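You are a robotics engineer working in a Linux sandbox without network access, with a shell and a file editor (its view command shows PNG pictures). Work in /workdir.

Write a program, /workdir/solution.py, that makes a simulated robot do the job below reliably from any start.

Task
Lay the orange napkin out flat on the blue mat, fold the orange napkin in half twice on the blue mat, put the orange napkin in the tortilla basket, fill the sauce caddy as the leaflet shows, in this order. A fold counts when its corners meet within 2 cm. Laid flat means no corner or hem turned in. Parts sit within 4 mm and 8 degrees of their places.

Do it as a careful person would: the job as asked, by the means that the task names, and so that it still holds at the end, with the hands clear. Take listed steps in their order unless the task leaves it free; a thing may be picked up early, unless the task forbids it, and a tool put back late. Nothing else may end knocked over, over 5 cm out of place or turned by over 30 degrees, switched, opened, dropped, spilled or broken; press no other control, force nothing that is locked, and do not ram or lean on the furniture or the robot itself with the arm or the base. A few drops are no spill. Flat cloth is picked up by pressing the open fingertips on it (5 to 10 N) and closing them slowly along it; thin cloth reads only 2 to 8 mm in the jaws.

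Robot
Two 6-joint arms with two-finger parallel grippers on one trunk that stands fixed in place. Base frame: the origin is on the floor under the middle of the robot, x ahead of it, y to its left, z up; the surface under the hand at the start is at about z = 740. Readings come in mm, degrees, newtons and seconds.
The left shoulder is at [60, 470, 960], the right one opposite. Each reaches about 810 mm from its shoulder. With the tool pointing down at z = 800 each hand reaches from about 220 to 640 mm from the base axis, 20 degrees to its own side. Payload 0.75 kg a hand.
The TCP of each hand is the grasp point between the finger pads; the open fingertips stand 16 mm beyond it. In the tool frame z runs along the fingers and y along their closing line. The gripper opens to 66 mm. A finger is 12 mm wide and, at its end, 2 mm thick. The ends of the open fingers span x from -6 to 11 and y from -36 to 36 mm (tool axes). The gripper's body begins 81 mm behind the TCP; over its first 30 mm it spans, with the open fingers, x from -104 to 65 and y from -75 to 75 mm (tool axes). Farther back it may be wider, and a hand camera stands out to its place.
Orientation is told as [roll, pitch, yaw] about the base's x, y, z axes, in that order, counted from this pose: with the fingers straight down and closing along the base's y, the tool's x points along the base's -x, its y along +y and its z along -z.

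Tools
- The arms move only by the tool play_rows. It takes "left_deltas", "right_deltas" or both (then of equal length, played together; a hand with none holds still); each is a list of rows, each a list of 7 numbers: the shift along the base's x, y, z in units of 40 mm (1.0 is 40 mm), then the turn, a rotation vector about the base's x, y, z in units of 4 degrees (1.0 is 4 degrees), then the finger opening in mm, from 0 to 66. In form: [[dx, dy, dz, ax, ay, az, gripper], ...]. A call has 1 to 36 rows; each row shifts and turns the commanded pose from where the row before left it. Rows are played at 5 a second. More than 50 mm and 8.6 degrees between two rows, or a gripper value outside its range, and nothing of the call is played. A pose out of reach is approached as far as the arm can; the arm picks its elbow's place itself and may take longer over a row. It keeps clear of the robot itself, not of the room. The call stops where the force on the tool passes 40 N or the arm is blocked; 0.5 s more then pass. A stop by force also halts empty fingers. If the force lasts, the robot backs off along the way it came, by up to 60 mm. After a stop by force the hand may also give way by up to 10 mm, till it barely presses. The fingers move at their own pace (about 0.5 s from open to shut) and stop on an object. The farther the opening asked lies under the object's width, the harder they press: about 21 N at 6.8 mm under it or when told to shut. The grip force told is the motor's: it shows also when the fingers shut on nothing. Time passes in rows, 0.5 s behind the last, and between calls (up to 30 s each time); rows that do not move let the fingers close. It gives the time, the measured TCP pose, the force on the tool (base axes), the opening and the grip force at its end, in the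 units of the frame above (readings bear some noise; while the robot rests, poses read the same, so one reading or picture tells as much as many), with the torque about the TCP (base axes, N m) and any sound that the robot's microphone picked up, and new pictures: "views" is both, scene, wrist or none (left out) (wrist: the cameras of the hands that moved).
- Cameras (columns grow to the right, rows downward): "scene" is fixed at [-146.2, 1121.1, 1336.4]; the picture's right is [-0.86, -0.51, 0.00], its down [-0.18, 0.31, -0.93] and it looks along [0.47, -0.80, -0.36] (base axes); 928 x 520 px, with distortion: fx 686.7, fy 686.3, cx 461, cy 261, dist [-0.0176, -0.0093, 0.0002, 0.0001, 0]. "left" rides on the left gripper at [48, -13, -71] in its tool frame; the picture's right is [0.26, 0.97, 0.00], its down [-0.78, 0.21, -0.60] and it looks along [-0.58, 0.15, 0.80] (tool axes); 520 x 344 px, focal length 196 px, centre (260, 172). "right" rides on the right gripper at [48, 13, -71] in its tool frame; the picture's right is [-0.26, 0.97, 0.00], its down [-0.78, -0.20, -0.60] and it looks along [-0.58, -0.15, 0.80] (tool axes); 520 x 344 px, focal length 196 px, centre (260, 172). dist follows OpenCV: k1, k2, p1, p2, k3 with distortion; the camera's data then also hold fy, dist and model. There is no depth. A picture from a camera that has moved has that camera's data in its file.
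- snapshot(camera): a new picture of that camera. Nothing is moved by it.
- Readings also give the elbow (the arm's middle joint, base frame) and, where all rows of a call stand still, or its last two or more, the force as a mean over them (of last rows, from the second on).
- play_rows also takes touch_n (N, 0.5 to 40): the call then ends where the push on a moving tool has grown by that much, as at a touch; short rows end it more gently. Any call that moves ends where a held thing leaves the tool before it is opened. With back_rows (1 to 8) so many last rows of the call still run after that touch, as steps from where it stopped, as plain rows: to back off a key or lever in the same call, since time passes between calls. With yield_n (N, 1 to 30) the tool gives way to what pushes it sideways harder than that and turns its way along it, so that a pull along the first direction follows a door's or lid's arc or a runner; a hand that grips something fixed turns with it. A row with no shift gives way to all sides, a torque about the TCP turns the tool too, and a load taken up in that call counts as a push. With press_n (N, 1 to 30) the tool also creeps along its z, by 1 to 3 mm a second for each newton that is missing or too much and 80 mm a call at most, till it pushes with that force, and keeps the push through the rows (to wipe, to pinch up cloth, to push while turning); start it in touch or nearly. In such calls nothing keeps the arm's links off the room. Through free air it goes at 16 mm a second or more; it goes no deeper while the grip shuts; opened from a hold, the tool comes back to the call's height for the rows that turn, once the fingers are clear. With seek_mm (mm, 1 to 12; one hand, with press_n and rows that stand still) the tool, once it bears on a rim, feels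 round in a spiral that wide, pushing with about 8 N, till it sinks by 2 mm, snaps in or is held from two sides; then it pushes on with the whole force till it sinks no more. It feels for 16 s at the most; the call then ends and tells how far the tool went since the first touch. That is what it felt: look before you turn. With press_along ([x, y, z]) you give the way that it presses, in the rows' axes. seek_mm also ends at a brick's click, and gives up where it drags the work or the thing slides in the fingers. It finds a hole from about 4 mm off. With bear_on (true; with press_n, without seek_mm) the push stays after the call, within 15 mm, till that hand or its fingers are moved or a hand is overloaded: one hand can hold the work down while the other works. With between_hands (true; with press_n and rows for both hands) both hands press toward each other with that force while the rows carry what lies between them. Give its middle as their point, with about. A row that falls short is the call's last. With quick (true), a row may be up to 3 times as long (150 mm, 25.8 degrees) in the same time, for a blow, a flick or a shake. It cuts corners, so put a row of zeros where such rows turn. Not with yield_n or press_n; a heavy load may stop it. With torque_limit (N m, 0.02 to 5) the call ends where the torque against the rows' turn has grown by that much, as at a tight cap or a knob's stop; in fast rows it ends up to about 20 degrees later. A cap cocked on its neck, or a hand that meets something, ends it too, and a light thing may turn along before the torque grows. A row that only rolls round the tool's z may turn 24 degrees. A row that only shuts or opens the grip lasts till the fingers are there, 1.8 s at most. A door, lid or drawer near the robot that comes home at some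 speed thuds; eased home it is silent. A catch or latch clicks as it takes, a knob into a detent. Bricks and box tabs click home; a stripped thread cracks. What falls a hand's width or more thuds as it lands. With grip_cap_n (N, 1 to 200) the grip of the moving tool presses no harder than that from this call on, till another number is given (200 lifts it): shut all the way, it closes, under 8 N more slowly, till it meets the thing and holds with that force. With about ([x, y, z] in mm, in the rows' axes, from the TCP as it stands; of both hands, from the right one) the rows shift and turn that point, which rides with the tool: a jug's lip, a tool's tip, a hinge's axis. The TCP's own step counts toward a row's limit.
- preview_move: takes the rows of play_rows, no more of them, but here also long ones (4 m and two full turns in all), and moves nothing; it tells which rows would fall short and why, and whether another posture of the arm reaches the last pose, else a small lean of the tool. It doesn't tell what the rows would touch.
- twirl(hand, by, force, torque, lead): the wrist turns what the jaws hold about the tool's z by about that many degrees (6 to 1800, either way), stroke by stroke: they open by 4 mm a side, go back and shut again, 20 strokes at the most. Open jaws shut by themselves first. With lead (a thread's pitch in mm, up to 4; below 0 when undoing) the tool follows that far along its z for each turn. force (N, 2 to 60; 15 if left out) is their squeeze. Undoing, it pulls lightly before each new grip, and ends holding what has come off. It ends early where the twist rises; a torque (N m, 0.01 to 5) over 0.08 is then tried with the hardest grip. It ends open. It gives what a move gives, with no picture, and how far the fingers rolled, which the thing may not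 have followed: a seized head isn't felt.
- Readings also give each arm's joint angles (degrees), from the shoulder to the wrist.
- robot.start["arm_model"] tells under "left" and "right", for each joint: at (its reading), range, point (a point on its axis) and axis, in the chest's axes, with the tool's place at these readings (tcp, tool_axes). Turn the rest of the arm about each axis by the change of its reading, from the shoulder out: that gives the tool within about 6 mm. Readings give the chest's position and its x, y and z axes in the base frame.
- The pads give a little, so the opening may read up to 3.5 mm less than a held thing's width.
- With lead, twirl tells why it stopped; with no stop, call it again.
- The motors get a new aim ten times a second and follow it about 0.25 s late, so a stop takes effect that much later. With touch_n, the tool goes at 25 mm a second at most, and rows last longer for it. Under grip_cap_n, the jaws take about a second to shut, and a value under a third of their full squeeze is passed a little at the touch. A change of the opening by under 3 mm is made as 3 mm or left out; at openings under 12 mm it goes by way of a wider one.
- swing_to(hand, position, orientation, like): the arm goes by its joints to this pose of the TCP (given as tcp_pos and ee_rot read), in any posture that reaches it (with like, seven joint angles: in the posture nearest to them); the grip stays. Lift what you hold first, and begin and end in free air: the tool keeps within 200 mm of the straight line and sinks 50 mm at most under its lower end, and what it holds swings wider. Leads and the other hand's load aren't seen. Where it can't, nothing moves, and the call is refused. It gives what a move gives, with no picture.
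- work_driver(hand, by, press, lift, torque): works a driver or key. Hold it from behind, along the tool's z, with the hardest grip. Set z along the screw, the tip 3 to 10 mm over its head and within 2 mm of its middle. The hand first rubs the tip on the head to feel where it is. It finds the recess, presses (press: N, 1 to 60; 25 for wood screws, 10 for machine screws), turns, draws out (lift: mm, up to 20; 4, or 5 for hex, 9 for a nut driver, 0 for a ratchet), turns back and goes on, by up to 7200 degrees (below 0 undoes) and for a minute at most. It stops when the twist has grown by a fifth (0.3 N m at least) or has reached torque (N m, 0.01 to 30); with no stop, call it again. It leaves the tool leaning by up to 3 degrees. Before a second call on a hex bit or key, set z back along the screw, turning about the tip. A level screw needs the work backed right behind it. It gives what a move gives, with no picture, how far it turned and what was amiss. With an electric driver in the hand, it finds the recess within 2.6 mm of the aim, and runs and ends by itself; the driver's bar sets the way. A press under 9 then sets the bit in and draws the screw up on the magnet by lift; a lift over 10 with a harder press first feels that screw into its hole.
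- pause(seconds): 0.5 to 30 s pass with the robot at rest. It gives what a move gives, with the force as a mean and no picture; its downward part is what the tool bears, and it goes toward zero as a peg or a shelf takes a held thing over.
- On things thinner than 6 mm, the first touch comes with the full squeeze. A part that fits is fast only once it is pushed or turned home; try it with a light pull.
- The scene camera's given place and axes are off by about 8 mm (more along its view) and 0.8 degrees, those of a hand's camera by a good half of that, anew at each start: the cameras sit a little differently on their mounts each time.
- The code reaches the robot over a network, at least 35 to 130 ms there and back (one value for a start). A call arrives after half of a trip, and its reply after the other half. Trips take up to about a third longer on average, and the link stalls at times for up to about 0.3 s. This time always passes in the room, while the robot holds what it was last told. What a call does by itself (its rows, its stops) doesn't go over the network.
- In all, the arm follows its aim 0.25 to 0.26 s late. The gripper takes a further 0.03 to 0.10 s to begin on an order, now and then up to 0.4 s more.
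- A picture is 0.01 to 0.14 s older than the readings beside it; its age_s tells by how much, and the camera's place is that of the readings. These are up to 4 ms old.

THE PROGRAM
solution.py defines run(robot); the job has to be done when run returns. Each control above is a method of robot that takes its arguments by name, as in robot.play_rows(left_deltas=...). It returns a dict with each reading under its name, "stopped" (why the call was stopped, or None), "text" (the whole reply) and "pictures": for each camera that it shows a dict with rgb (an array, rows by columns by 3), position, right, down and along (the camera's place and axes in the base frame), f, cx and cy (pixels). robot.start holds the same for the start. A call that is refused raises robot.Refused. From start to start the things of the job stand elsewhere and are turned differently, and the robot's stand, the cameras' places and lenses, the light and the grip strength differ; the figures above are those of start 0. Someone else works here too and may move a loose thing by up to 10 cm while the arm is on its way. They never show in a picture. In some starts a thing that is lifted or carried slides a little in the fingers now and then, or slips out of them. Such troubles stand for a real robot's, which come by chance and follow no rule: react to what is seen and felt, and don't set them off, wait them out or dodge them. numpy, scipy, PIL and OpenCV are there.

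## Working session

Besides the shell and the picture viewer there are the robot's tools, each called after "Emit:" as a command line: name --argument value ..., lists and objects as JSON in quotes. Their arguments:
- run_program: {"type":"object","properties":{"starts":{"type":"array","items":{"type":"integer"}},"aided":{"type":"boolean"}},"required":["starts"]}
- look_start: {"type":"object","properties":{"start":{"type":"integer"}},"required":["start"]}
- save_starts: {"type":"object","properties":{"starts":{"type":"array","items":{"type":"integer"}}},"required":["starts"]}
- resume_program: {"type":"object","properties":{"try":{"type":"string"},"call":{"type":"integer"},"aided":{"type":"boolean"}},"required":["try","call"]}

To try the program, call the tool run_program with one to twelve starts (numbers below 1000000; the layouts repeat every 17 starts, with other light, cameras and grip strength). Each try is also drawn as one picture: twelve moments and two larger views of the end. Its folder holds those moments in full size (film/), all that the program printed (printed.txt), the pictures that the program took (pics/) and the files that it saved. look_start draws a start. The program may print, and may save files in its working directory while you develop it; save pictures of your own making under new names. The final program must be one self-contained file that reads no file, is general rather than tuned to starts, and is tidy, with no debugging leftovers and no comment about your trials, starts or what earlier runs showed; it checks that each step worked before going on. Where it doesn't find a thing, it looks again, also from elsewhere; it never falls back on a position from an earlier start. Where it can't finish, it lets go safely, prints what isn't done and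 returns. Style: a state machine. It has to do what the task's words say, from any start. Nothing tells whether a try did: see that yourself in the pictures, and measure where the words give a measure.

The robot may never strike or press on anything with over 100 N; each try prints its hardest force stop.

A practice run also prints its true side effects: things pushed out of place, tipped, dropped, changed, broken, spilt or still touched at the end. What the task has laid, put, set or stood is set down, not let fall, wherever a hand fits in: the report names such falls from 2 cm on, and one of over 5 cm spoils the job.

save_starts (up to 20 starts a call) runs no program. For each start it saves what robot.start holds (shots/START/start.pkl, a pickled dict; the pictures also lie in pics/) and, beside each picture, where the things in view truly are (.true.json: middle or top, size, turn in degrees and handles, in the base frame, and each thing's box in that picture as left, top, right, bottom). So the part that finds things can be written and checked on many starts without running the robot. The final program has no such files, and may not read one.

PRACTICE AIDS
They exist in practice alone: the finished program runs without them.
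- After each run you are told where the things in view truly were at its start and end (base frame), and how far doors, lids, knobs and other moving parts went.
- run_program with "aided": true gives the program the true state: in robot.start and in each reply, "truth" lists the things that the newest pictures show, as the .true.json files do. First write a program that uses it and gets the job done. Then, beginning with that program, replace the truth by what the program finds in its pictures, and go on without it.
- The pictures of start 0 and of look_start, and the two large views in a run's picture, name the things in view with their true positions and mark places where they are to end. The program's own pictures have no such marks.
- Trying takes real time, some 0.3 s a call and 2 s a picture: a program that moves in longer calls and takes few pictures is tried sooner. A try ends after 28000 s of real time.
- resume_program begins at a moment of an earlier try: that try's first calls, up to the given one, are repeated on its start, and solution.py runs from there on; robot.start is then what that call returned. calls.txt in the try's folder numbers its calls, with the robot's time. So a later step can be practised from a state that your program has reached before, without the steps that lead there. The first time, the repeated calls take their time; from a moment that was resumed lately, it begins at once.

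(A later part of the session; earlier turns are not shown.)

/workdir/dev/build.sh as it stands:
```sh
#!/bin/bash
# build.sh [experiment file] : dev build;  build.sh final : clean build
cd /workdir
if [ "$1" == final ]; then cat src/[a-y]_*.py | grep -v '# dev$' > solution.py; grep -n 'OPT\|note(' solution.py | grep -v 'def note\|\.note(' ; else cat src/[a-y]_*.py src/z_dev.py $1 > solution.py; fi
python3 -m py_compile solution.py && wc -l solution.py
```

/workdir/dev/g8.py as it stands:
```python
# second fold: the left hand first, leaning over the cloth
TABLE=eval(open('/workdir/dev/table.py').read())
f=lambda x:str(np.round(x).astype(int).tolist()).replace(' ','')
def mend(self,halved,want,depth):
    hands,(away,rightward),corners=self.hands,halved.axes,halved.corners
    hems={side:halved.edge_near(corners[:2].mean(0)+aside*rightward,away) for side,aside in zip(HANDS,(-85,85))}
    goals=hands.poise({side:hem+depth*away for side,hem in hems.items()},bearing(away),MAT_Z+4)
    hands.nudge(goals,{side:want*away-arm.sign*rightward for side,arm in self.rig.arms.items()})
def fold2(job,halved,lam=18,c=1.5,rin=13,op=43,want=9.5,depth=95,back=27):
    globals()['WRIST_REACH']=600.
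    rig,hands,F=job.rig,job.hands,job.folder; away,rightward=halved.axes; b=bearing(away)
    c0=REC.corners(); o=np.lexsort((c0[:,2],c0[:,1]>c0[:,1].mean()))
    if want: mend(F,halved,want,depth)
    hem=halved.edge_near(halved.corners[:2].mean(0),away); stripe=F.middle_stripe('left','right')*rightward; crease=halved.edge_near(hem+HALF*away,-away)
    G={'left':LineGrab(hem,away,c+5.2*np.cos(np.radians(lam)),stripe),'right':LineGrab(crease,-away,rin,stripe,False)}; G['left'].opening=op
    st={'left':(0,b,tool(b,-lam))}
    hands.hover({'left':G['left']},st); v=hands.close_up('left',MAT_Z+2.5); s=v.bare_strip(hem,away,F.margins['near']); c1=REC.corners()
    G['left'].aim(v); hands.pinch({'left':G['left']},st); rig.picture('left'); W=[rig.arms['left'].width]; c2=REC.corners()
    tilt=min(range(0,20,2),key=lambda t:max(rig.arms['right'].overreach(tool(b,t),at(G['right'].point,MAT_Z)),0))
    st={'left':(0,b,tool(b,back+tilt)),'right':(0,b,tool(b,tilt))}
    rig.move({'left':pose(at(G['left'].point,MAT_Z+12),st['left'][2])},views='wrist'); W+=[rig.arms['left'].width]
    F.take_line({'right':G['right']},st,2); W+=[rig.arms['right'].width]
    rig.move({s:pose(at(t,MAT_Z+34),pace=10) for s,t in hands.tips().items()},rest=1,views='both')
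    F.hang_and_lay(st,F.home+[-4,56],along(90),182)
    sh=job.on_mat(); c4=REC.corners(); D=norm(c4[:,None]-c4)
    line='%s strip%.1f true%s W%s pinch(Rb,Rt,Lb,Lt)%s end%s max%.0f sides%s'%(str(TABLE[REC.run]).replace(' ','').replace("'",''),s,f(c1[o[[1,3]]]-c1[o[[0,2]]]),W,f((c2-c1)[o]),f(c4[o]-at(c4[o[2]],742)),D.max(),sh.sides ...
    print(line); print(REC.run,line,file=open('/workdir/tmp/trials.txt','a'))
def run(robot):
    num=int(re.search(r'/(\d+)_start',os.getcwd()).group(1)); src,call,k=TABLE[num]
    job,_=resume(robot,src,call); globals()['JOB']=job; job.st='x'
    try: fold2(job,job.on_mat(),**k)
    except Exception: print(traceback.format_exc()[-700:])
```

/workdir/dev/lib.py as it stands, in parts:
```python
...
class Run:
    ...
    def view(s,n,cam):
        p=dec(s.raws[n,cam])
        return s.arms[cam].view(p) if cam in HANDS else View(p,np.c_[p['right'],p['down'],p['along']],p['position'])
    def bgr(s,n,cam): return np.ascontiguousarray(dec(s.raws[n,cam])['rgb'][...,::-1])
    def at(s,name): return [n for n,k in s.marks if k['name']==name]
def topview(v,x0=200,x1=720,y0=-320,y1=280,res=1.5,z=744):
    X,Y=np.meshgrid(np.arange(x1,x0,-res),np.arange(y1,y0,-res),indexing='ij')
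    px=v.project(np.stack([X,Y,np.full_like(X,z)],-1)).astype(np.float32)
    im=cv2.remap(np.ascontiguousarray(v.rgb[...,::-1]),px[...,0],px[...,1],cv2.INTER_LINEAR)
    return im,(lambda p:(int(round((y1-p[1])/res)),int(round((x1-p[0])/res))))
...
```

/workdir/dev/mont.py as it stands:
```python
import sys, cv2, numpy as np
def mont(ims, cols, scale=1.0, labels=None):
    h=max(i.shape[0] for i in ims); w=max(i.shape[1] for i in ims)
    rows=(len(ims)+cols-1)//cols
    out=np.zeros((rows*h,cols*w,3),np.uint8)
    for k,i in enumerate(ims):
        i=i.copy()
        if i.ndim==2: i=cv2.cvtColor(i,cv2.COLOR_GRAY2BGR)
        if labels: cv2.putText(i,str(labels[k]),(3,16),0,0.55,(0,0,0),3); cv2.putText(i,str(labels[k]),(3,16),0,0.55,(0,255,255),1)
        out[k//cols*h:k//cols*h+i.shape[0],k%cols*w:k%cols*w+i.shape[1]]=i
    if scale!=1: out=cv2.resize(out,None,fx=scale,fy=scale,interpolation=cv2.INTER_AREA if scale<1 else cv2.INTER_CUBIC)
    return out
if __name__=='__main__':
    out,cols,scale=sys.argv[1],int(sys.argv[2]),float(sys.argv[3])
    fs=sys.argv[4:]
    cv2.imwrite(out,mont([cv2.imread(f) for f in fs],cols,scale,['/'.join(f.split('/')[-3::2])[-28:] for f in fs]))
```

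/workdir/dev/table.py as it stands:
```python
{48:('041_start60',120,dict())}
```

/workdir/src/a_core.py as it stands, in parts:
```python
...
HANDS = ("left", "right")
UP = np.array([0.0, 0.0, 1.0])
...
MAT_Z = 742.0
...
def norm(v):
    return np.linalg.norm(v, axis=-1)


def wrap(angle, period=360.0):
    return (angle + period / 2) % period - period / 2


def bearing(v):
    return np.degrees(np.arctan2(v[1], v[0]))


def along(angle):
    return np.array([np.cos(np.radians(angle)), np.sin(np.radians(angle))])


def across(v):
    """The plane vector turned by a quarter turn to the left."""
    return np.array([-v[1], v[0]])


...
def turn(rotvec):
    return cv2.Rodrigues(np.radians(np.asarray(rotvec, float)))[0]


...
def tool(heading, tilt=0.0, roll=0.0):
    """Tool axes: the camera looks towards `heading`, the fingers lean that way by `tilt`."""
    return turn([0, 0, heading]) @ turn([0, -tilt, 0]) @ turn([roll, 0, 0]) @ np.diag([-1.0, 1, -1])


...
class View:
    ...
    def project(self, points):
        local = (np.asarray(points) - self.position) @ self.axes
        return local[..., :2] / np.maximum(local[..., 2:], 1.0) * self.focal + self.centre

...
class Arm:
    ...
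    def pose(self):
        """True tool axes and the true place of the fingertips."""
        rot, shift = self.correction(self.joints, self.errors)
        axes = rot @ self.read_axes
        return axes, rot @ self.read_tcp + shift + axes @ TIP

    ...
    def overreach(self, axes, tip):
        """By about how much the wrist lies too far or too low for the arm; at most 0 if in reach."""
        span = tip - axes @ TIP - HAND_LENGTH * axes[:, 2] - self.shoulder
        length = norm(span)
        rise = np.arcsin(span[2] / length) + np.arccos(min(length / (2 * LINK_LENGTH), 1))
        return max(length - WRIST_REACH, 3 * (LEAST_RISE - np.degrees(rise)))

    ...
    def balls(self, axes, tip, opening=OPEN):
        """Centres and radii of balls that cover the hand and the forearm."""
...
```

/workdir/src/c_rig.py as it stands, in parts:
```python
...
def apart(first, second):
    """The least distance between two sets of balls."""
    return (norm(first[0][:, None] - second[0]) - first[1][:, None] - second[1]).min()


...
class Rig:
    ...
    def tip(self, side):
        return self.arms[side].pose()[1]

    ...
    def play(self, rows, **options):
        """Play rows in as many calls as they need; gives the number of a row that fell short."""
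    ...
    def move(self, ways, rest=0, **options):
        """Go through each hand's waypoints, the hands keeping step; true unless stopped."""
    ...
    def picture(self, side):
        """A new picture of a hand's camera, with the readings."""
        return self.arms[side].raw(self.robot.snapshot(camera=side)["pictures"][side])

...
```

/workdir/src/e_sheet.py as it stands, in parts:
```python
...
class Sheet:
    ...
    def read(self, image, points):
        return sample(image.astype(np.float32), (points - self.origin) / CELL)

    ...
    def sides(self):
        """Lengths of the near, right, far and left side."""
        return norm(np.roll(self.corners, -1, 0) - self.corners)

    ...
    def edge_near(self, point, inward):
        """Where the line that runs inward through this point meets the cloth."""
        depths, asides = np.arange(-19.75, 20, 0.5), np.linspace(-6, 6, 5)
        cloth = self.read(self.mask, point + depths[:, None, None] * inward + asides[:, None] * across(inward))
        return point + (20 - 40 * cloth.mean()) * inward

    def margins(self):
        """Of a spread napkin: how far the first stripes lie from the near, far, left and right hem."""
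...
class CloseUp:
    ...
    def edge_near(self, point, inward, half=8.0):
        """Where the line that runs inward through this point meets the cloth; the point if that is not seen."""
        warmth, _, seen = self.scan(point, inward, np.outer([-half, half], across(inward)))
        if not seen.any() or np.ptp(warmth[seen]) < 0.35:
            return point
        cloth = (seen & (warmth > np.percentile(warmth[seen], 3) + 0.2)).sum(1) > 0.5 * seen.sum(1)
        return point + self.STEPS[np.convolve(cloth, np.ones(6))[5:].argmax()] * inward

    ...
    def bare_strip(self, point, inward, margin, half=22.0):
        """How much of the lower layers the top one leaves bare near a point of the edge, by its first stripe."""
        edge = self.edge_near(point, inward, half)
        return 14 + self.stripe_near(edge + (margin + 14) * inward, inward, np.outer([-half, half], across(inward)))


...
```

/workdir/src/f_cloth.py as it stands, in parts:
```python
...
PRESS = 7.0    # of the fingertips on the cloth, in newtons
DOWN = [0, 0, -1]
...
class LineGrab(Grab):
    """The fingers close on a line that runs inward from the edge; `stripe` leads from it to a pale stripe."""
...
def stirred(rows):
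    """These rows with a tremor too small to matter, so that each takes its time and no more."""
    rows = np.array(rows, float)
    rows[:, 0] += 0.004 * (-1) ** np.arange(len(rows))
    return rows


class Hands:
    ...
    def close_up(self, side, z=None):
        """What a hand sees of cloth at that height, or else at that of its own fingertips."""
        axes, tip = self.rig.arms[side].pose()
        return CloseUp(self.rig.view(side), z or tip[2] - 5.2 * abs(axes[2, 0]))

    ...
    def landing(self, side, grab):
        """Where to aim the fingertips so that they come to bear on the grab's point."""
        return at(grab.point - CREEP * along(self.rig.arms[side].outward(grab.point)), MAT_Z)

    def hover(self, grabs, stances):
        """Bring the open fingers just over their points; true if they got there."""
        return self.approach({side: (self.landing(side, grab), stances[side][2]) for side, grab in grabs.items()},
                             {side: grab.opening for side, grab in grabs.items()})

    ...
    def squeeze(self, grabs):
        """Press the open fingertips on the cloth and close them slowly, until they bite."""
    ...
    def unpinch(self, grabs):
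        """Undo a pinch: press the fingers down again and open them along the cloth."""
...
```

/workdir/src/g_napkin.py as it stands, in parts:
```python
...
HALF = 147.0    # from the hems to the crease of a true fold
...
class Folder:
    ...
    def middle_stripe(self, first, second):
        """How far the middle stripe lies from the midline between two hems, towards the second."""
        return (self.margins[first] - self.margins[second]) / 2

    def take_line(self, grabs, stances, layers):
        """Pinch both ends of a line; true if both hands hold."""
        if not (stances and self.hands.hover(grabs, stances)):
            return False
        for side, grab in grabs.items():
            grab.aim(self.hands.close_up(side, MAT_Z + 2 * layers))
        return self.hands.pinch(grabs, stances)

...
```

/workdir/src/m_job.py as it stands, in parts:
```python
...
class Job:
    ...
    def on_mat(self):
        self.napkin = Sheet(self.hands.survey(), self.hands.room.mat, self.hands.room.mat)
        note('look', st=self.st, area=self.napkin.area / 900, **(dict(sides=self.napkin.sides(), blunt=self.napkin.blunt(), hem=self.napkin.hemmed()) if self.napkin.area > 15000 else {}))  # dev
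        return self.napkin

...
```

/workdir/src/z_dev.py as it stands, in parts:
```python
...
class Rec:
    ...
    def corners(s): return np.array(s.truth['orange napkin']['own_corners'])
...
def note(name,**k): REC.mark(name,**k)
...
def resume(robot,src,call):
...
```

```bash
cd /workdir; grep -v "snaps" runs/048*/dev.txt | cut -c1-170 | sed -n 1,60p | grep -n "==\|press" | cut -c1-190; python3 - <<'E'
exec(open('dev/lib.py').read())
R=Run('048*'); ns=[n for n,c in sorted(R.raws) if c=='left'][1:9]; print(ns)
ims=[cv2.resize(R.bgr(n,'left')[70:290,130:390],None,fx=1.8,fy=1.8,interpolation=cv2.INTER_CUBIC) for n in ns]
while len(ims)<8: ims.append(ims[0]*0)
cv2.imwrite('tmp/a.png',np.vstack([np.hstack(ims[:4]),np.hstack(ims[4:])]))
E
```

```text
1:== cal mat=[429.8,-24.9,-0.0] 
3:== look st=x area=50.4 sides=[300.1,150.2,300.8,150.7] blunt=[5.2,5.5,1.1,5.0] hem=[1.0,1.0,1.0,1.0,0.0,0.0,1.0,1.0] C[[320,115,745],[327,-182,743],[323,-180,743],[318,11
7:7 play_ w6 t 214.0 {'press_n': 2.5, 'press_along': [0, 0, -1]}  l [414  50 755] [2 9 0] F[-4  5  6] w0.0 r [ 415 -105  761] [  0 -10  -1] F[-4 -4  5] w0.0 C [[320,115,745
8:8 play_ w10 t 215.4 {'press_n': 2.5, 'press_along': [0, 0, -1]}  l [419  48 755] [ 2 10  0] F[-5  5  4] w0.0 r [ 422 -104  760] [ 0 -9 -1] F[-4 -3  3] w0.0 C [[320,114,74
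9:9 play_ w8 t 216.7 {'press_n': 2.5, 'press_along': [0, 0, -1]}  l [421  49 755] [ 2 10  0] F[-6  4  5] w0.0 r [ 424 -104  761] [ 0 -9 -1] F[-4 -2  6] w0.0 C [[320,114,745
10:10 play_ w8 t 218.1 {'press_n': 2.5, 'press_along': [0, 0, -1]}  l [422  51 755] [ 2 10  0] F[-3  0  5] w0.0 r [ 424 -105  760] [ 0 -9 -1] F[1 5 4] w0.0 C [[320,115,745],
11:11 play_ w8 t 219.4 {'press_n': 2.5, 'press_along': [0, 0, -1]}  l [426  53 755] [ 2 10  0] F[-6  5  4] w0.0 r [ 426 -106  760] [  0 -10   0] F[0 2 4] w0.0 C [[320,115,74
14:== nudged l=[9.0,1.0] r=[10.0,-1.0] 
16:== aim s=2 off=-1.5 deep=9.0 z=744.5 
18:16 play_ w9 t 227.9 {'press_n': 5.0, 'press_along': [0, 0, -1]}  l [336 -36 755] [-2 14  0] F[1 0 8] w43.7 C [[320,114,745],[327,-182,743],[332,-177,745],[326,111,751]] 0
19:== aim s=2 off=-2.0 deep=0.0 z=747.5 
20:== landed s=l miss=[-0.5,-0.6] 
21:18 play_ w22 t 231.5 {'press_n': 7.0, 'press_along': [0, 0, -1]}  l [339 -38 754] [-2 13  0] F[ 0 -1 10] w2.2 C [[321,114,746],[327,-181,743],[325,-168,744],[312,85,745]]
22:19 play_ w7 t 232.7 {'press_n': 6.0, 'press_along': [0, 0, -1]}  l [339 -38 754] [-2 13  0] F[-4  7  9] w2.2 C [[321,114,746],[326,-181,743],[325,-168,744],[312,85,745]] 
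23:20 play_ w6 t 233.8 {'press_n': 3, 'press_along': [0, 0, -1]}  l [339 -38 754] [-3 13  0] F[ 4 -8  8] w2.2 C [[321,114,746],[326,-181,743],[325,-168,744],[312,85,745]] 0.
24:== tuck  
26:== pinch s=l k=N n=0 op=43 roll=0 F=7.0 w=(2.2,2.2,2.2) rl=4.4 par=[0.0,0.0,0.0,0.0,-16.0] 
30:== aim s=-178 off=4.0 deep=0.0 z=746.0 
33:28 play_ w6 t 243.3 {'press_n': 5.0, 'press_along': [0, 0, -1]}  r [457 -26 761] [ 0 -5 -2] F[-2 -3  2] w42.8 C [[321,114,746],[327,-181,743],[318,-164,743],[307,81,743]]
34:== aim s=-178 off=-1.0 deep=-0.0 z=747.1 
35:== landed s=r miss=[-0.5,5.9] 
38:32 play_ w6 t 247.2 {'press_n': 5.0, 'press_along': [0, 0, -1]}  ('right', "row 5: the arm would meet the robot's body; short by 2.0 mm and 0.0 degrees") r [446 -26 759] 
39:== aim s=-178 off=-1.0 deep=-0.0 z=745.4 
40:== landed s=r miss=[-2.5,-5.4] 
43:36 play_ w6 t 251.1 {'press_n': 5.0, 'press_along': [0, 0, -1]}  ('right', "row 5: the arm would meet the robot's body; short by 1.0 mm and 0.0 degrees") r [450 -24 759] 
44:== aim s=-178 off=-0.5 deep=-0.0 z=745.3 
45:== landed s=r miss=[-0.1,-1.1] 
46:38 play_ w13 t 254.2 {'press_n': 7.0, 'press_along': [0, 0, -1]}  ('right', "row 13: the arm would meet the robot's body; short by 1.0 mm and 0.0 degrees") r [452 -24 759
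47:== tuck  
50:== pinch s=r k=N n=0 op=43 roll=0 F=7.0 w=(7.8,7.8,1.6) rl=-0.4 par=[0.0,0.0,0.0,0.0,0.0] 
58:== look st=x area=29.4 sides=[149.6,182.4,158.5,159.9] blunt=[3.0,5.6,19.0,16.0] hem=[1.0,1.0,0.7,0.0,0.4,0.0,0.0,0.0] C[[439,-97,743],[408,-120,743],[321,-121,743],[314,
[14, 17, 21, 23, 24, 41, 46]
```

View /workdir/tmp/a.png

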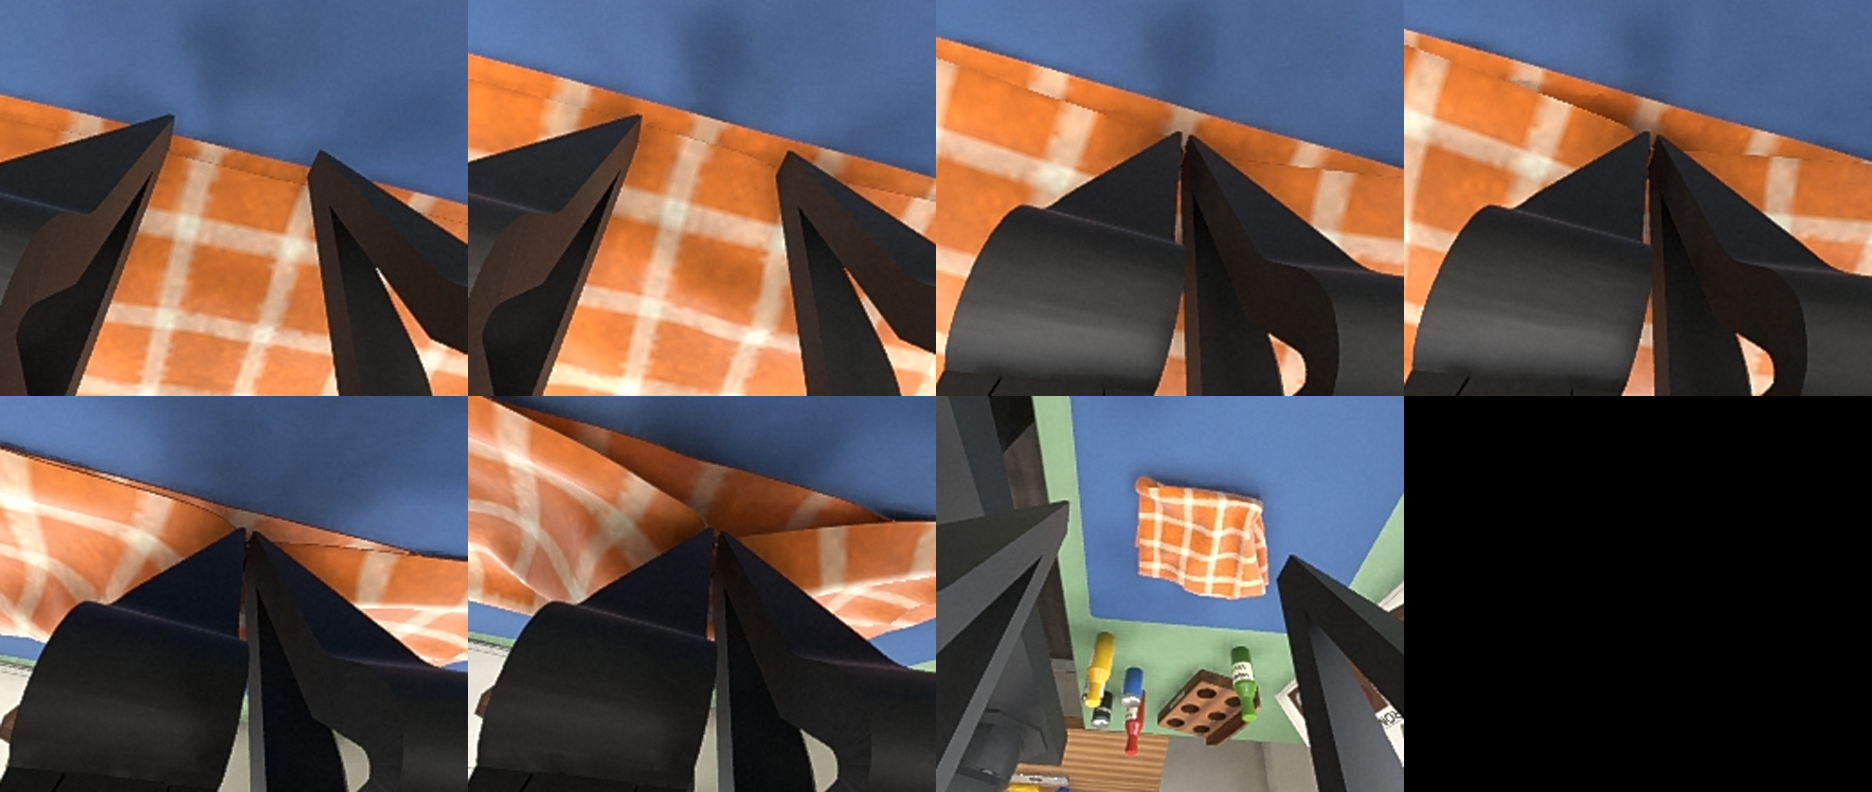

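```bash
cd /workdir; python3 - <<'E'
exec(open('dev/lib.py').read())
R=Run('048*'); ims=[]
aims=[(n,k) for n,k in R.marks if k['name']=='aim']
for n,k in aims[:2]:
    v=R.view(n,'left'); ax,tip=R.poses[n]['left']; print(n,'tip',tip,'p',k['_p'],k['_inset'],'z',k['z'],'cam',v.position)
    Z=5; im=cv2.resize(R.bgr(n,'left')[100:200,190:340],None,fx=Z,fy=Z,interpolation=cv2.INTER_CUBIC)
    g=lambda p:tuple(np.int32((p+0.5-[190,100])*Z))
    for F in v.fingers:
        for a,b in zip(F,F[1:]): cv2.line(im,g(a),g(b),(0,255,0),1)
    for d in (0,10): 
        e=k['_p']-(k['_inset']-d)*k['_in']; cv2.line(im,g(v.project(at(e-25*across(k['_in']),k['z']))),g(v.project(at(e+25*across(k['_in']),k['z']))),(255,255,0) if d else (255,0,255),1)
    cv2.circle(im,g(v.project(tip)),3,(0,0,255),-1); ims.append(im)
cv2.imwrite('tmp/a.png',np.hstack(ims))
E
```

```text
14 tip [313.2 -31.  758.6] p [324.2 -34.7] 6.445493884734798 z 744.5 cam [294.2 -48.3 859.6]
17 tip [324.9 -36.2 749. ] p [324.3 -36.7] 6.445493884734798 z 747.488654466187 cam [303.8 -47.3 850.5]
```

View /workdir/tmp/a.png

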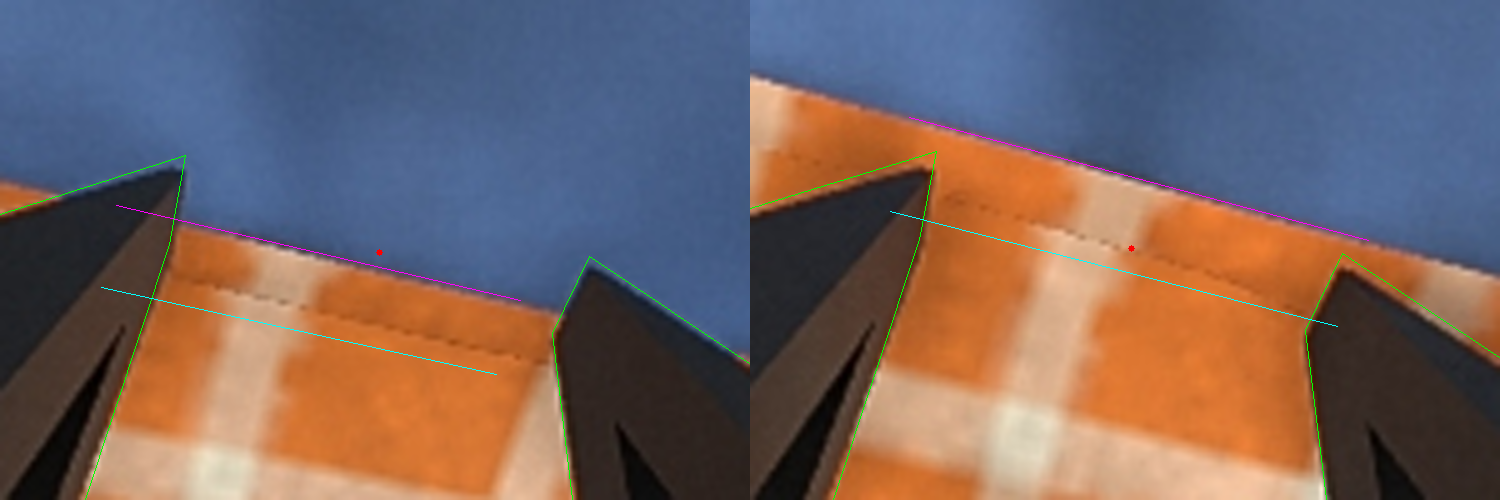

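```bash
cd /workdir; cat > dev/g9.py <<'E'
# two-layer line pinches along the hem
exec(open('/workdir/dev/g8.py').read().split('def fold2')[0])
def trial(job,halved,pinches,want=10.5,depth=95):
    globals()['WRIST_REACH']=600.
    rig,hands,F=job.rig,job.hands,job.folder; away,rightward=halved.axes; b=bearing(away)
    if want: mend(F,halved,want,depth)
    for side,aside,lam,c,op in pinches:
        hem=halved.edge_near(halved.corners[:2].mean(0)+aside*rightward,away)
        g=LineGrab(hem,away,c+(3.5 if lam>0 else -5.2)*np.cos(np.radians(lam)),0*away); g.opening=op; st={side:(0,b,tool(b,-lam))}
        hands.hover({side:g},st); aim=at(g.point,MAT_Z)
        for k in range(3):
            v=hands.close_up(side,MAT_Z+2.5 if k==0 else None); hem=v.edge_near(hem,away); g.point=hem+g.inset*away; s=v.bare_strip(hem,away,F.margins['near'])
            miss=(g.point-rig.tip(side)[:2])@away
            if k and abs(miss)<1.2 or k==2: break
            aim=aim+at(0.8*miss*away,0) if k else hands.landing(side,g)
            if k: rig.move({side:[pose(rig.tip(side)+9*UP,pace=9),pose(aim+16*UP,pace=9)]})
            rig.move({side:pose(aim+5*UP,st[side][2],pace=7)}); rig.play({side:stirred([[0]*6+[op]]*5)},press_n=PRESS-2,press_along=DOWN)
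        n0=REC.n; c1=REC.corners(); hands.squeeze({side:g}); rig.picture(side); ax,tip=rig.arms[side].pose(); o=np.lexsort((c1[:,2],c1[:,1]>c1[:,1].mean()))
        rig.move({side:pose(tip+26*UP,pace=9)},rest=1,views='wrist'); c2=REC.corners()
        line='%s y%d lam%d(%.0f) c%.1f op%d roll%.1f strip%.1f W%s move(Rb,Rt,Lb,Lt)%s #%d'%(side[0],aside,lam,np.degrees(np.arcsin(ax[2,0])),c-miss,op,np.degrees(np.arcsin(ax[2,1])),s,rig.arms[side].width,f((c2-c1)[o,1]),n0)
        print(line); print(REC.run,line,file=open('/workdir/tmp/trials.txt','a')); note('pin',_n=(n0,n0+2,REC.n),_s=side)
        hands.headings={side:b}; hands.unpinch({side:g})
def run(robot):
    num=int(re.search(r'/(\d+)_start',os.getcwd()).group(1)); src,call,k=TABLE[num]
    job,_=resume(robot,src,call); globals()['JOB']=job; job.st='x'
    try: trial(job,job.on_mat(),k)
    except Exception: print(traceback.format_exc()[-700:])
E
cat > dev/pins.py <<'E'
exec(open('/workdir/dev/lib.py').read())
rows=[]
for r in sys.argv[1:]:
    R=Run(r+'*')
    for n,k in R.marks:
        if k['name']=='pin':
            ns=[m for m,c in sorted(R.raws) if c==k['_s'] and k['_n'][0]<=m<=k['_n'][-1]]
            rows.append(np.vstack([cv2.resize(R.bgr(m,k['_s'])[80:230,150:370],None,fx=2,fy=2,interpolation=cv2.INTER_CUBIC) for m in (ns[0],ns[1],ns[-1])]))
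cv2.imwrite('/workdir/tmp/a.png',np.hstack(rows))
E
echo "{49:('041_start60',120,[('right',0,25,-0.5,40),('left',-100,25,-2.5,36),('right',100,25,1.5,36)])}" > dev/table.py; dev/build.sh dev/g9.py
```

```text
2690 solution.py
```

Emit:
resume_program --try "041_start60" --call 120 --aided true

```text
start 60: the program ran to its end; ended at 285 s after 58 calls; force stops 0; side effects: none; picture: runs/049_start60/film.png
truly, at the start (base frame, mm): orange napkin middle [587.0, 296.0, 753.0], its own corners [[525.0, 366.0, 755.0], [542.0, 254.0, 742.0], [633.0, 287.0, 770.0], [664.0, 394.0, 741.0]], 32% lying open; blue mat top [435.0, -25.0, 742.0], turned -90.0 degrees; tortilla basket top [365.0, 345.0, 745.0], turned -99.0 degrees; sauce caddy middle [468.0, -459.0, 770.0], turned -111.0 degrees; red sauce bottle middle [327.0, -444.0, 801.0], turned -94.0 degrees; green sauce bottle middle [504.0, -286.0, 801.0], turned -124.0 degrees; yellow sauce bottle middle [268.0, -276.0, 801.0], turned -46.0 degrees; salt shaker middle [249.0, -380.0, 774.0], turned -177.0 degrees; pepper shaker middle [261.0, -466.0, 774.0], turned 154.0 degrees; chili shaker middle [319.0, -373.0, 774.0], turned -65.0 degrees; tortilla basket middle [365.0, 345.0, 757.0], turned -99.0 degrees
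truly, at the end (base frame, mm): orange napkin middle [390.0, -32.0, 745.0], its own corners [[321.0, 116.0, 745.0], [326.0, -181.0, 743.0], [320.0, -170.0, 747.0], [318.0, 107.0, 749.0]], 50% lying open; blue mat top [435.0, -25.0, 742.0], turned -90.0 degrees; sauce caddy middle [468.0, -459.0, 770.0], turned -111.0 degrees; red sauce bottle middle [327.0, -444.0, 801.0], turned -94.0 degrees; green sauce bottle middle [504.0, -286.0, 801.0], turned -124.0 degrees; yellow sauce bottle middle [268.0, -276.0, 801.0], turned -46.0 degrees; salt shaker middle [249.0, -380.0, 774.0], turned -177.0 degrees; pepper shaker middle [261.0, -466.0, 774.0], turned 154.0 degrees; chili shaker middle [319.0, -373.0, 774.0], turned -65.0 degrees; tortilla basket middle [365.0, 345.0, 757.0], turned -99.0 degrees; sauce caddy leaflet middle [752.0, -238.0, 873.0], turned -105.0 degrees
r y0 lam25(25) c1.3 op40 roll0.6 strip9.0 W1.6 move(Rb,Rt,Lb,Lt)[1,17,0,-17] #21
l y-100 lam25(24) c-0.8 op36 roll-0.8 strip3.0 W1.6 move(Rb,Rt,Lb,Lt)[0,-3,-23,-1] #37
r y100 lam25(25) c1.5 op36 roll0.4 strip1.5 W2.2 move(Rb,Rt,Lb,Lt)[0,26,0,0] #50
```

```bash
cd /workdir; python3 dev/pins.py 049
```

```text
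(no output)
```

View /workdir/tmp/a.png

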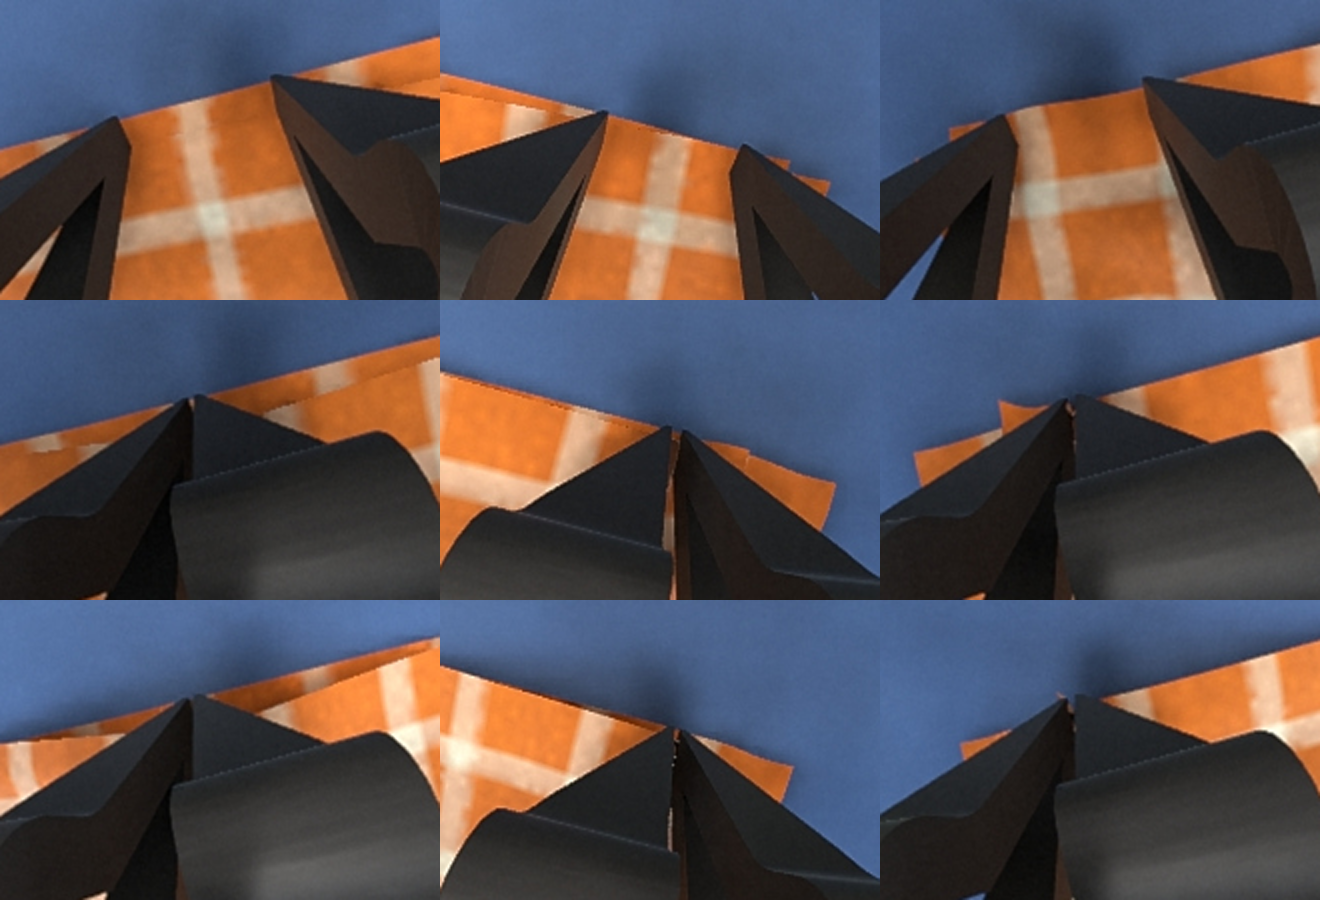

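```bash
cd /workdir; cat dev/t64.py; for p in 037 041 043; do python3 dev/t64.py $p 2>&1 | cut -c1-250; done
```

```text
"fold 2: corners before and after (x away, y left), ordered L1 left-top, L2 left-bottom, L3 right-bottom, L4 right-top"
exec(open('/workdir/dev/lib.py').read())
for p in sys.argv[1:]:
  for d in sorted(glob.glob(f'/workdir/runs/{p}_*')):
    r=Run(os.path.basename(d)); c0=None; flat=None
    for n,k in r.marks:
        if k['name']=='state' and k['to']=='fold_once': flat=r.corners[n]
        if k['name']=='state' and k['to']=='fold_twice': c0=r.corners[n]; W={}; n0=n; L={}
        if k['name']=='pinch' and c0 is not None: W[k['s']]=(k['n'],float(k['w'][2]))
        if k['name']=='look' and c0 is not None:
            if k['st']=='check_folded' and flat is not None:
                c=r.corners[n]; top=np.argsort(flat[:,0])[:2]; bot=np.argsort(flat[:,0])[2:]; top=top[np.argsort(-c0[top,1])]; bot=bot[np.argsort(-c0[bot,1])]; o=[top[0],bot[0],bot[1],top[1]]
                f=lambda v:'%3.0f,%3.0f'%tuple(v[:2])
                print(p,r.num,'#%d'%n0,'before L',f(c0[o[0]]-c0[o[1]]),'R',f(c0[o[3]]-c0[o[2]]),'len%.0f'%norm(c0[o[1]]-c0[o[2]]),W,'after',' | '.join(f(c[i]-c[o[1]])+' z%.0f'%(c[i,2]-742) for i in o),'D%.0f'%norm(c[:,None]-c).max(),k['sides'].round().astype(int))
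            c0=None
037 52 #215 before L -14, 16 R   0, -3 len271 {'l': (1, 3.2), 'r': (0, 1.6)} after   0, 24 z1 |   0,  0 z7 |  -7,-10 z6 |  -3, -8 z9 D35 [150 149 145 151]
037 55 #182 before L   6,-12 R  21, -1 len273 {'l': (0, 2.4), 'r': (0, 1.6)} after  41, -9 z0 |   0,  0 z9 |   8,-20 z7 |  35,-19 z24 D43 [133 159 131 149]
041 59 #147 before L  25, -3 R  11,  6 len297 {'l': (0, 1.7), 'r': (0, 1.9)} after  47, 11 z9 |   0,  0 z1 | -21, -4 z1 |   9,  2 z5 D70 [151 164 145 160]
041 62 #294 before L  11,-35 R   9, -9 len288 {'l': (1, 2.2), 'r': (0, 1.7)} after  17, 40 z1 |   0,  0 z1 |  -1,  5 z1 |  -4,  9 z8 D43 [153 153 149 151]
041 66 #200 before L   8,-12 R  10, -5 len294 {'l': (0, 2.2), 'r': (0, 1.6)} after  14,  9 z1 |   0,  0 z1 |   1, -5 z1 |   7, -6 z1 D19 [151 154 147 153]
041 68 #117 before L  15,  6 R  12,  6 len298 {'l': (1, 1.7), 'r': (0, 2.0)} after  20,  1 z5 |   0,  0 z1 |  17,-28 z1 |  49,-28 z1 D56 [154 168 148 158]
043 72 #342 before L  13,-11 R   3, -6 len292 {'l': (0, 4.2), 'r': (0, 7.0)} after   6, 18 z8 |   0,  0 z27 |  16,  3 z11 |  18,  2 z17 D27 [155 163 150 154]
043 77 #358 before L   0, -8 R  10, -2 len297 {'l': (0, 2.1), 'r': (0, 2.1)} after  -2, 19 z2 |   0,  0 z7 |  -6, -5 z7 |   3,  0 z10 D25 [150 154 150 153]
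```

```bash
cd /workdir; python3 - <<'E'
exec(open('dev/lib.py').read())
R=Run('048*'); A=R.arms
for n in (28,32,36,38):
    P=R.poses[n]; print(n,apart(A['left'].balls(*P['left'],2),A['right'].balls(*P['right'],43)).round(1),(P['right'][1]-P['left'][1]).round())
for span in (95,105):
  for tl in (20,30,40,50):
    out=[]
    for back in (0,15,25,35):
      best=[]
      for h in (-90,-60,-120):
        ax=turn([0,-back,0])@tool(h,tl); tip=np.array([345,-45,756.]); b=A['left'].balls(ax,tip,2)
        g=apart(b,A['right'].balls(tool(0,0),np.array([345+span,-36,744.]),36)); best.append('%3.0f'%g)
        if h==-90: z=(b[0][:,2]-b[1])[:18].min()-742
      out.append('/'.join(best)+' z%.0f'%z)
    print(span,'tilt',tl,' | '.join(out))
E
```

```text
28 44.8 [131.   4.  -8.]
32 36.1 [119.   2. -10.]
36 39.9 [123.   6. -11.]
38 40.5 [126.   5. -11.]
95 tilt 20 -10/  7/-16 z70 |   7/ 28/  4 z65 |  23/ 42/ 19 z58 |  39/ 53/ 31 z49
95 tilt 30  -5/ 17/-25 z56 |   9/ 36/ -4 z51 |  23/ 47/ 10 z46 |  38/ 57/ 25 z39
95 tilt 40   5/ 28/-21 z40 |  16/ 42/-10 z36 |  26/ 52/  0 z31 |  38/ 61/ 15 z26
95 tilt 50  12/ 36/-31 z23 |  25/ 49/-11 z19 |  32/ 58/ -4 z16 |  41/ 66/  6 z12
105 tilt 20 -10/ 14/-12 z70 |  13/ 35/  9 z65 |  31/ 51/ 26 z58 |  48/ 62/ 40 z49
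105 tilt 30  -3/ 27/-20 z56 |  15/ 46/ -0 z51 |  30/ 56/ 16 z46 |  46/ 66/ 34 z39
105 tilt 40   9/ 37/-25 z40 |  20/ 51/-10 z36 |  32/ 61/  5 z31 |  46/ 70/ 22 z26
105 tilt 50  20/ 45/-21 z23 |  28/ 58/-11 z19 |  37/ 66/ -2 z16 |  47/ 73/ 12 z12
```

```bash
cd /workdir; python3 - <<'E'
exec(open('dev/lib.py').read())
for r in ['044*','046*','047*','048*']:
    R=Run(r); A=R.arms; out=[]
    for n,rep in R.replies.items():
        if 'left_tcp_pos' not in rep: continue
        P=R.poses[n]; g=apart(A['left'].balls(*P['left'],rep['left_gripper_width']),A['right'].balls(*P['right'],rep['right_gripper_width']))
        if g<48: out.append('%d:%.0f/%.0f%s'%(n,g,norm(P['right'][1]-P['left'][1]),'!' if 'would meet' in rep['text'] else ''))
    print(r,' '.join(out))
print(R.replies[32]['text'][:600]); print(R.replies[32]['left_ee_rot'],R.replies[32]['left_tcp_pos'],R.replies[32]['right_tcp_pos'])
E
```

```text
044* 0:47/271 7:44/130 8:44/131 11:34/116 12:34/116 13:34/116 16:32/115 17:33/115 18:42/114 19:39/114
046* 0:47/271 4:19/133 7:15/136 8:16/137 11:10/133 12:8/130 13:6/132 16:1/128 17:1/128 18:2/128 21:3/130 22:11/126 23:8/127 24:24/168
047* 0:47/271 4:21/135 7:23/138 8:24/139 11:13/134 12:13/132 13:12/134 16:14/135 17:16/133 18:16/135 20:11/135 21:12/135 22:5/128 23:5/128 24:5/128 27:5/127 28:15/128 29:42/128 30:39/163
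048* 0:47/271 4:27/170 5:27/170 6:24/170 7:23/167 8:20/165 9:21/166 10:24/168 11:27/170 12:25/170 25:33/120 27:45/128 28:45/131 30:33/118 31:36/119 32:36/120! 34:34/123 35:42/124 36:40/124! 38:40/126! 40:32/126 41:39/126 42:34/125! 43:35/137 44:31/139
t: 247.2
left_tcp_pos: [319.4, -47.0, 771.5]
left_ee_rot: [0.6, -30.0, -1.3]
left_force: [1.5, -4.3, -2.2]
left_ft_torque: [0.03, 0.02, 0.03]
left_gripper_width: 2.2
left_finger_force: 6.3
left_joint angles: [72.8, 53.9, 0.0, 64.7, -34.7, 56.9, 89.8]
left_elbow: [142.0, 205.1, 1087.9]
right_tcp_pos: [446.0, -26.5, 759.2]
right_ee_rot: [-1.2, -4.2, -2.0]
right_force: [-5.5, -5.9, 9.1]
right_ft_torque: [-0.13, 0.16, -0.02]
right_gripper_width: 42.8
right_finger_force: 0.2
right_joint angles: [50.3, 63.2, 0.0, 43.1, -4.2, 72.2, 53.6]
right_elbow: [248.1, -243.1, 1041.9]
right hand out of reach, a
[0.6, -30.0, -1.3] [319.4, -47.0, 771.5] [446.0, -26.5, 759.2]
```

```bash
cd /workdir; cat > dev/g10.py <<'E'
# second fold: edge grab at the hems first, then the crease
TABLE=eval(open('/workdir/dev/table.py').read())
f=lambda x:str(np.round(x).astype(int).tolist()).replace(' ','')
def fold2(job,halved,reach=39,F=11,roll=3.5,tilt=25,lead=9,back=28,rin=12,rop=36,up=14,run=182,out=1):
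    rig,hands,Fo=job.rig,job.hands,job.folder; away,rightward=halved.axes; b=bearing(away)
    c0=REC.corners(); o=np.lexsort((c0[:,2],c0[:,1]>c0[:,1].mean()))
    hem=halved.edge_near(halved.corners[:2].mean(0),away); stripe=Fo.middle_stripe('left','right')*rightward; crease=halved.edge_near(hem+HALF*away,-away)
    op=reach+11; g=LineGrab(hem+lead*rightward,away,reach-op/2,stripe-lead*rightward); g.opening,g.still,g.roll=op,True,roll*at(-across(away),0); g.vary=lambda:None
    r=LineGrab(crease,-away,rin,stripe,False); r.opening=rop
    st={'left':(0,b-90,turn(g.roll)@tool(b-90,tilt))}
    globals()['PRESS']=F; Fo.take_line({'left':g},st,2); globals()['PRESS']=7.; W=[rig.arms['left'].width]; c1=REC.corners(); t=rig.tip('left'); off=(t[:2]-g.point)@np.c_[away,rightward]
    rt=min(range(0,20,2),key=lambda t:max(rig.arms['right'].overreach(tool(b,t),at(r.point,MAT_Z)),0))
    st={'left':(0,b-90,turn(back*at(-across(away),0))@tool(b-90,tilt)),'right':(0,b,tool(b,rt))}
    rig.move({'left':pose(at(t,MAT_Z+12),st['left'][2])},views='wrist')
    Fo.take_line({'right':r},st,2); W+=[rig.arms['right'].width]; c2=REC.corners()
    tips=hands.tips(); onward,spine=along(90),Fo.home+[-4+reach/2,56]; ln=along(180); half=abs((tips['left']-tips['right'])[:2]@away)/2+1.5
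    swing=turn([0,0,wrap(-b)]); path=(run,150,22),(run,146,22),(run-62,116,16),(0.35*run,62,22),(12,18,14)
    ways={s:[pose(at(t,MAT_Z+150+up*(s=='left')),pace=22)]+[pose(at(spine-back_*onward+rig.arms[s].sign*half*ln+(s=='left')*(up*(1-h/150)-lead)*onward,MAT_Z+h+(s=='left')*up*h/150),swing@st[s][2],pace=p) for back_,h,p in path] for s,t in tips.items()}
    rig.move({s:w[:2] for s,w in ways.items()},views='scene'); c3=REC.corners(); tip=rig.tip('left')
    rig.move({s:w[2:] for s,w in ways.items()},views='both'); W+=[rig.arms[s].width for s in HANDS]
    D={'left':ln if out else onward,'right':onward}
    rig.move({s:[pose(grip=14),pose(t-2*UP,pace=7),pose(t-2*UP+at(14*D[s],0),pace=7),pose(t-2*UP+at(30*D[s],0),grip=20,pace=7),pose(t+at(32*D[s],50),grip=40,pace=16)] for s,t in hands.tips().items()}); hands.headings={}
    sh=job.on_mat(); c4=REC.corners(); D=norm(c4[:,None]-c4)
    line='%s W%s span%.0f off%s pinchL(Rb,Rt,Lb,Lt)%s R%s hang%s end%s max%.0f sides%s'%(str(TABLE[REC.run]).replace(' ','').replace("'",''),W,2*half,f(off),f((c1-c0)[o,:2]),f((c2-c1)[o,:2]),f(c3[o]-tip),f(c4[o]-at(c4[o[2]],742)),D.max(),sh.sides().round())
    print(line); print(REC.run,line,file=open('/workdir/tmp/trials.txt','a'))
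def run(robot):
    num=int(re.search(r'/(\d+)_start',os.getcwd()).group(1)); src,call,k=TABLE[num]
    job,_=resume(robot,src,call); globals()['JOB']=job; job.st='x'
    try: fold2(job,job.on_mat(),**k)
    except Exception: print(traceback.format_exc()[-700:])
E
cat > dev/f2p.py <<'E'
"pictures of a fold-2 trial"
exec(open('/workdir/dev/lib.py').read())
rows=[]
for r in sys.argv[1:]:
    R=Run(r+'*'); t=R.at('tuck'); S=[n for n,c in sorted(R.raws) if c=='scene']; L=[n for n,c in sorted(R.raws) if c=='left']
    ims=[cv2.resize(R.bgr(n,'left')[40:280,140:380],(360,360),interpolation=cv2.INTER_CUBIC) for n in (t[0],[m for m in L if m>t[0]][0])]
    for n in S[-2:]:
        v=R.view(n,'scene'); p=np.int32(v.project(R.corners[n].mean(0)+[50,30 if n==S[-1] else 0,10 if n==S[-1] else 70])); ims.append(cv2.resize(R.bgr(n,'scene')[p[1]-70:p[1]+70,p[0]-70:p[0]+70],(360,360),interpolation=cv2.INTER_CUBIC))
    c=R.corners[L[-1]].mean(0)+[70,70,0]; im,g=topview(R.view(L[-1],'left'),c[0]-126,c[0]+126,c[1]-126,c[1]+126,0.7); im=cv2.resize(im,(360,360))
    for p in R.corners[L[-1]]: cv2.circle(im,g(p),3,(0,255,0),1)
    rows.append(np.hstack(ims+[im]))
cv2.imwrite('/workdir/tmp/a.png',np.vstack(rows))
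E
echo "{50:('041_start60',120,dict())}" > dev/table.py; dev/build.sh dev/g10.py
```

```text
2693 solution.py
```

Emit:
resume_program --try "041_start60" --call 120 --aided true

```text
start 60: the program ran to its end; ended at 255 s after 36 calls; force stops 0; side effects: none; picture: runs/050_start60/film.png
truly, at the start (base frame, mm): orange napkin middle [587.0, 296.0, 753.0], its own corners [[525.0, 366.0, 755.0], [542.0, 254.0, 742.0], [633.0, 287.0, 770.0], [664.0, 394.0, 741.0]], 32% lying open; blue mat top [435.0, -25.0, 742.0], turned -90.0 degrees; tortilla basket top [365.0, 345.0, 745.0], turned -99.0 degrees; sauce caddy middle [468.0, -459.0, 770.0], turned -111.0 degrees; red sauce bottle middle [327.0, -444.0, 801.0], turned -94.0 degrees; green sauce bottle middle [504.0, -286.0, 801.0], turned -124.0 degrees; yellow sauce bottle middle [268.0, -276.0, 801.0], turned -46.0 degrees; salt shaker middle [249.0, -380.0, 774.0], turned -177.0 degrees; pepper shaker middle [261.0, -466.0, 774.0], turned 154.0 degrees; chili shaker middle [319.0, -373.0, 774.0], turned -65.0 degrees; tortilla basket middle [365.0, 345.0, 757.0], turned -99.0 degrees
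truly, at the end (base frame, mm): orange napkin middle [403.0, -39.0, 748.0], its own corners [[344.0, -117.0, 744.0], [334.0, -115.0, 743.0], [325.0, -103.0, 743.0], [321.0, -73.0, 743.0]], 26% lying open; blue mat top [435.0, -25.0, 742.0], turned -90.0 degrees; tortilla basket top [365.0, 345.0, 745.0], turned -99.0 degrees; sauce caddy middle [468.0, -459.0, 770.0], turned -111.0 degrees; red sauce bottle middle [327.0, -444.0, 801.0], turned -94.0 degrees; green sauce bottle middle [504.0, -286.0, 801.0], turned -124.0 degrees; yellow sauce bottle middle [268.0, -276.0, 801.0], turned -46.0 degrees; salt shaker middle [249.0, -380.0, 774.0], turned -177.0 degrees; pepper shaker middle [261.0, -466.0, 774.0], turned 154.0 degrees; chili shaker middle [319.0, -373.0, 774.0], turned -65.0 degrees; tortilla basket middle [365.0, 345.0, 757.0], turned -99.0 degrees
(041_start60,120,{}) W[1.6, 1.6, 1.6, 1.6] span114 off[14,11] pinchL(Rb,Rt,Lb,Lt)[[-1,3],[0,2],[-7,-14],[-14,-27]] R[[8,0],[20,2],[6,2],[9,3]] hang[[-16,6,-139],[-30,-1,-107],[3,0,-149],[-25,29,-120]] end[[-10,2,1],[-19,14,1],[0,0,2],[-23,44,1]] max50 sides[163. 152. 144. 151.]
```

```bash
cd /workdir; python3 dev/f2p.py 050; grep -c "would meet" runs/050*/dev.txt; grep "landed\|miss" runs/050*/dev.txt | cut -c1-100
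```

```text
0
== landed s=l miss=[-1.0,-2.2] 
   miss {'r': [-2.7, 4.8, -0.6]}
== landed s=r miss=[-1.5,5.0] 
== landed s=r miss=[-1.4,-4.2] 
== landed s=r miss=[-0.0,0.0] 
   miss {'r': [4.7, -1.9, -0.3]}
```

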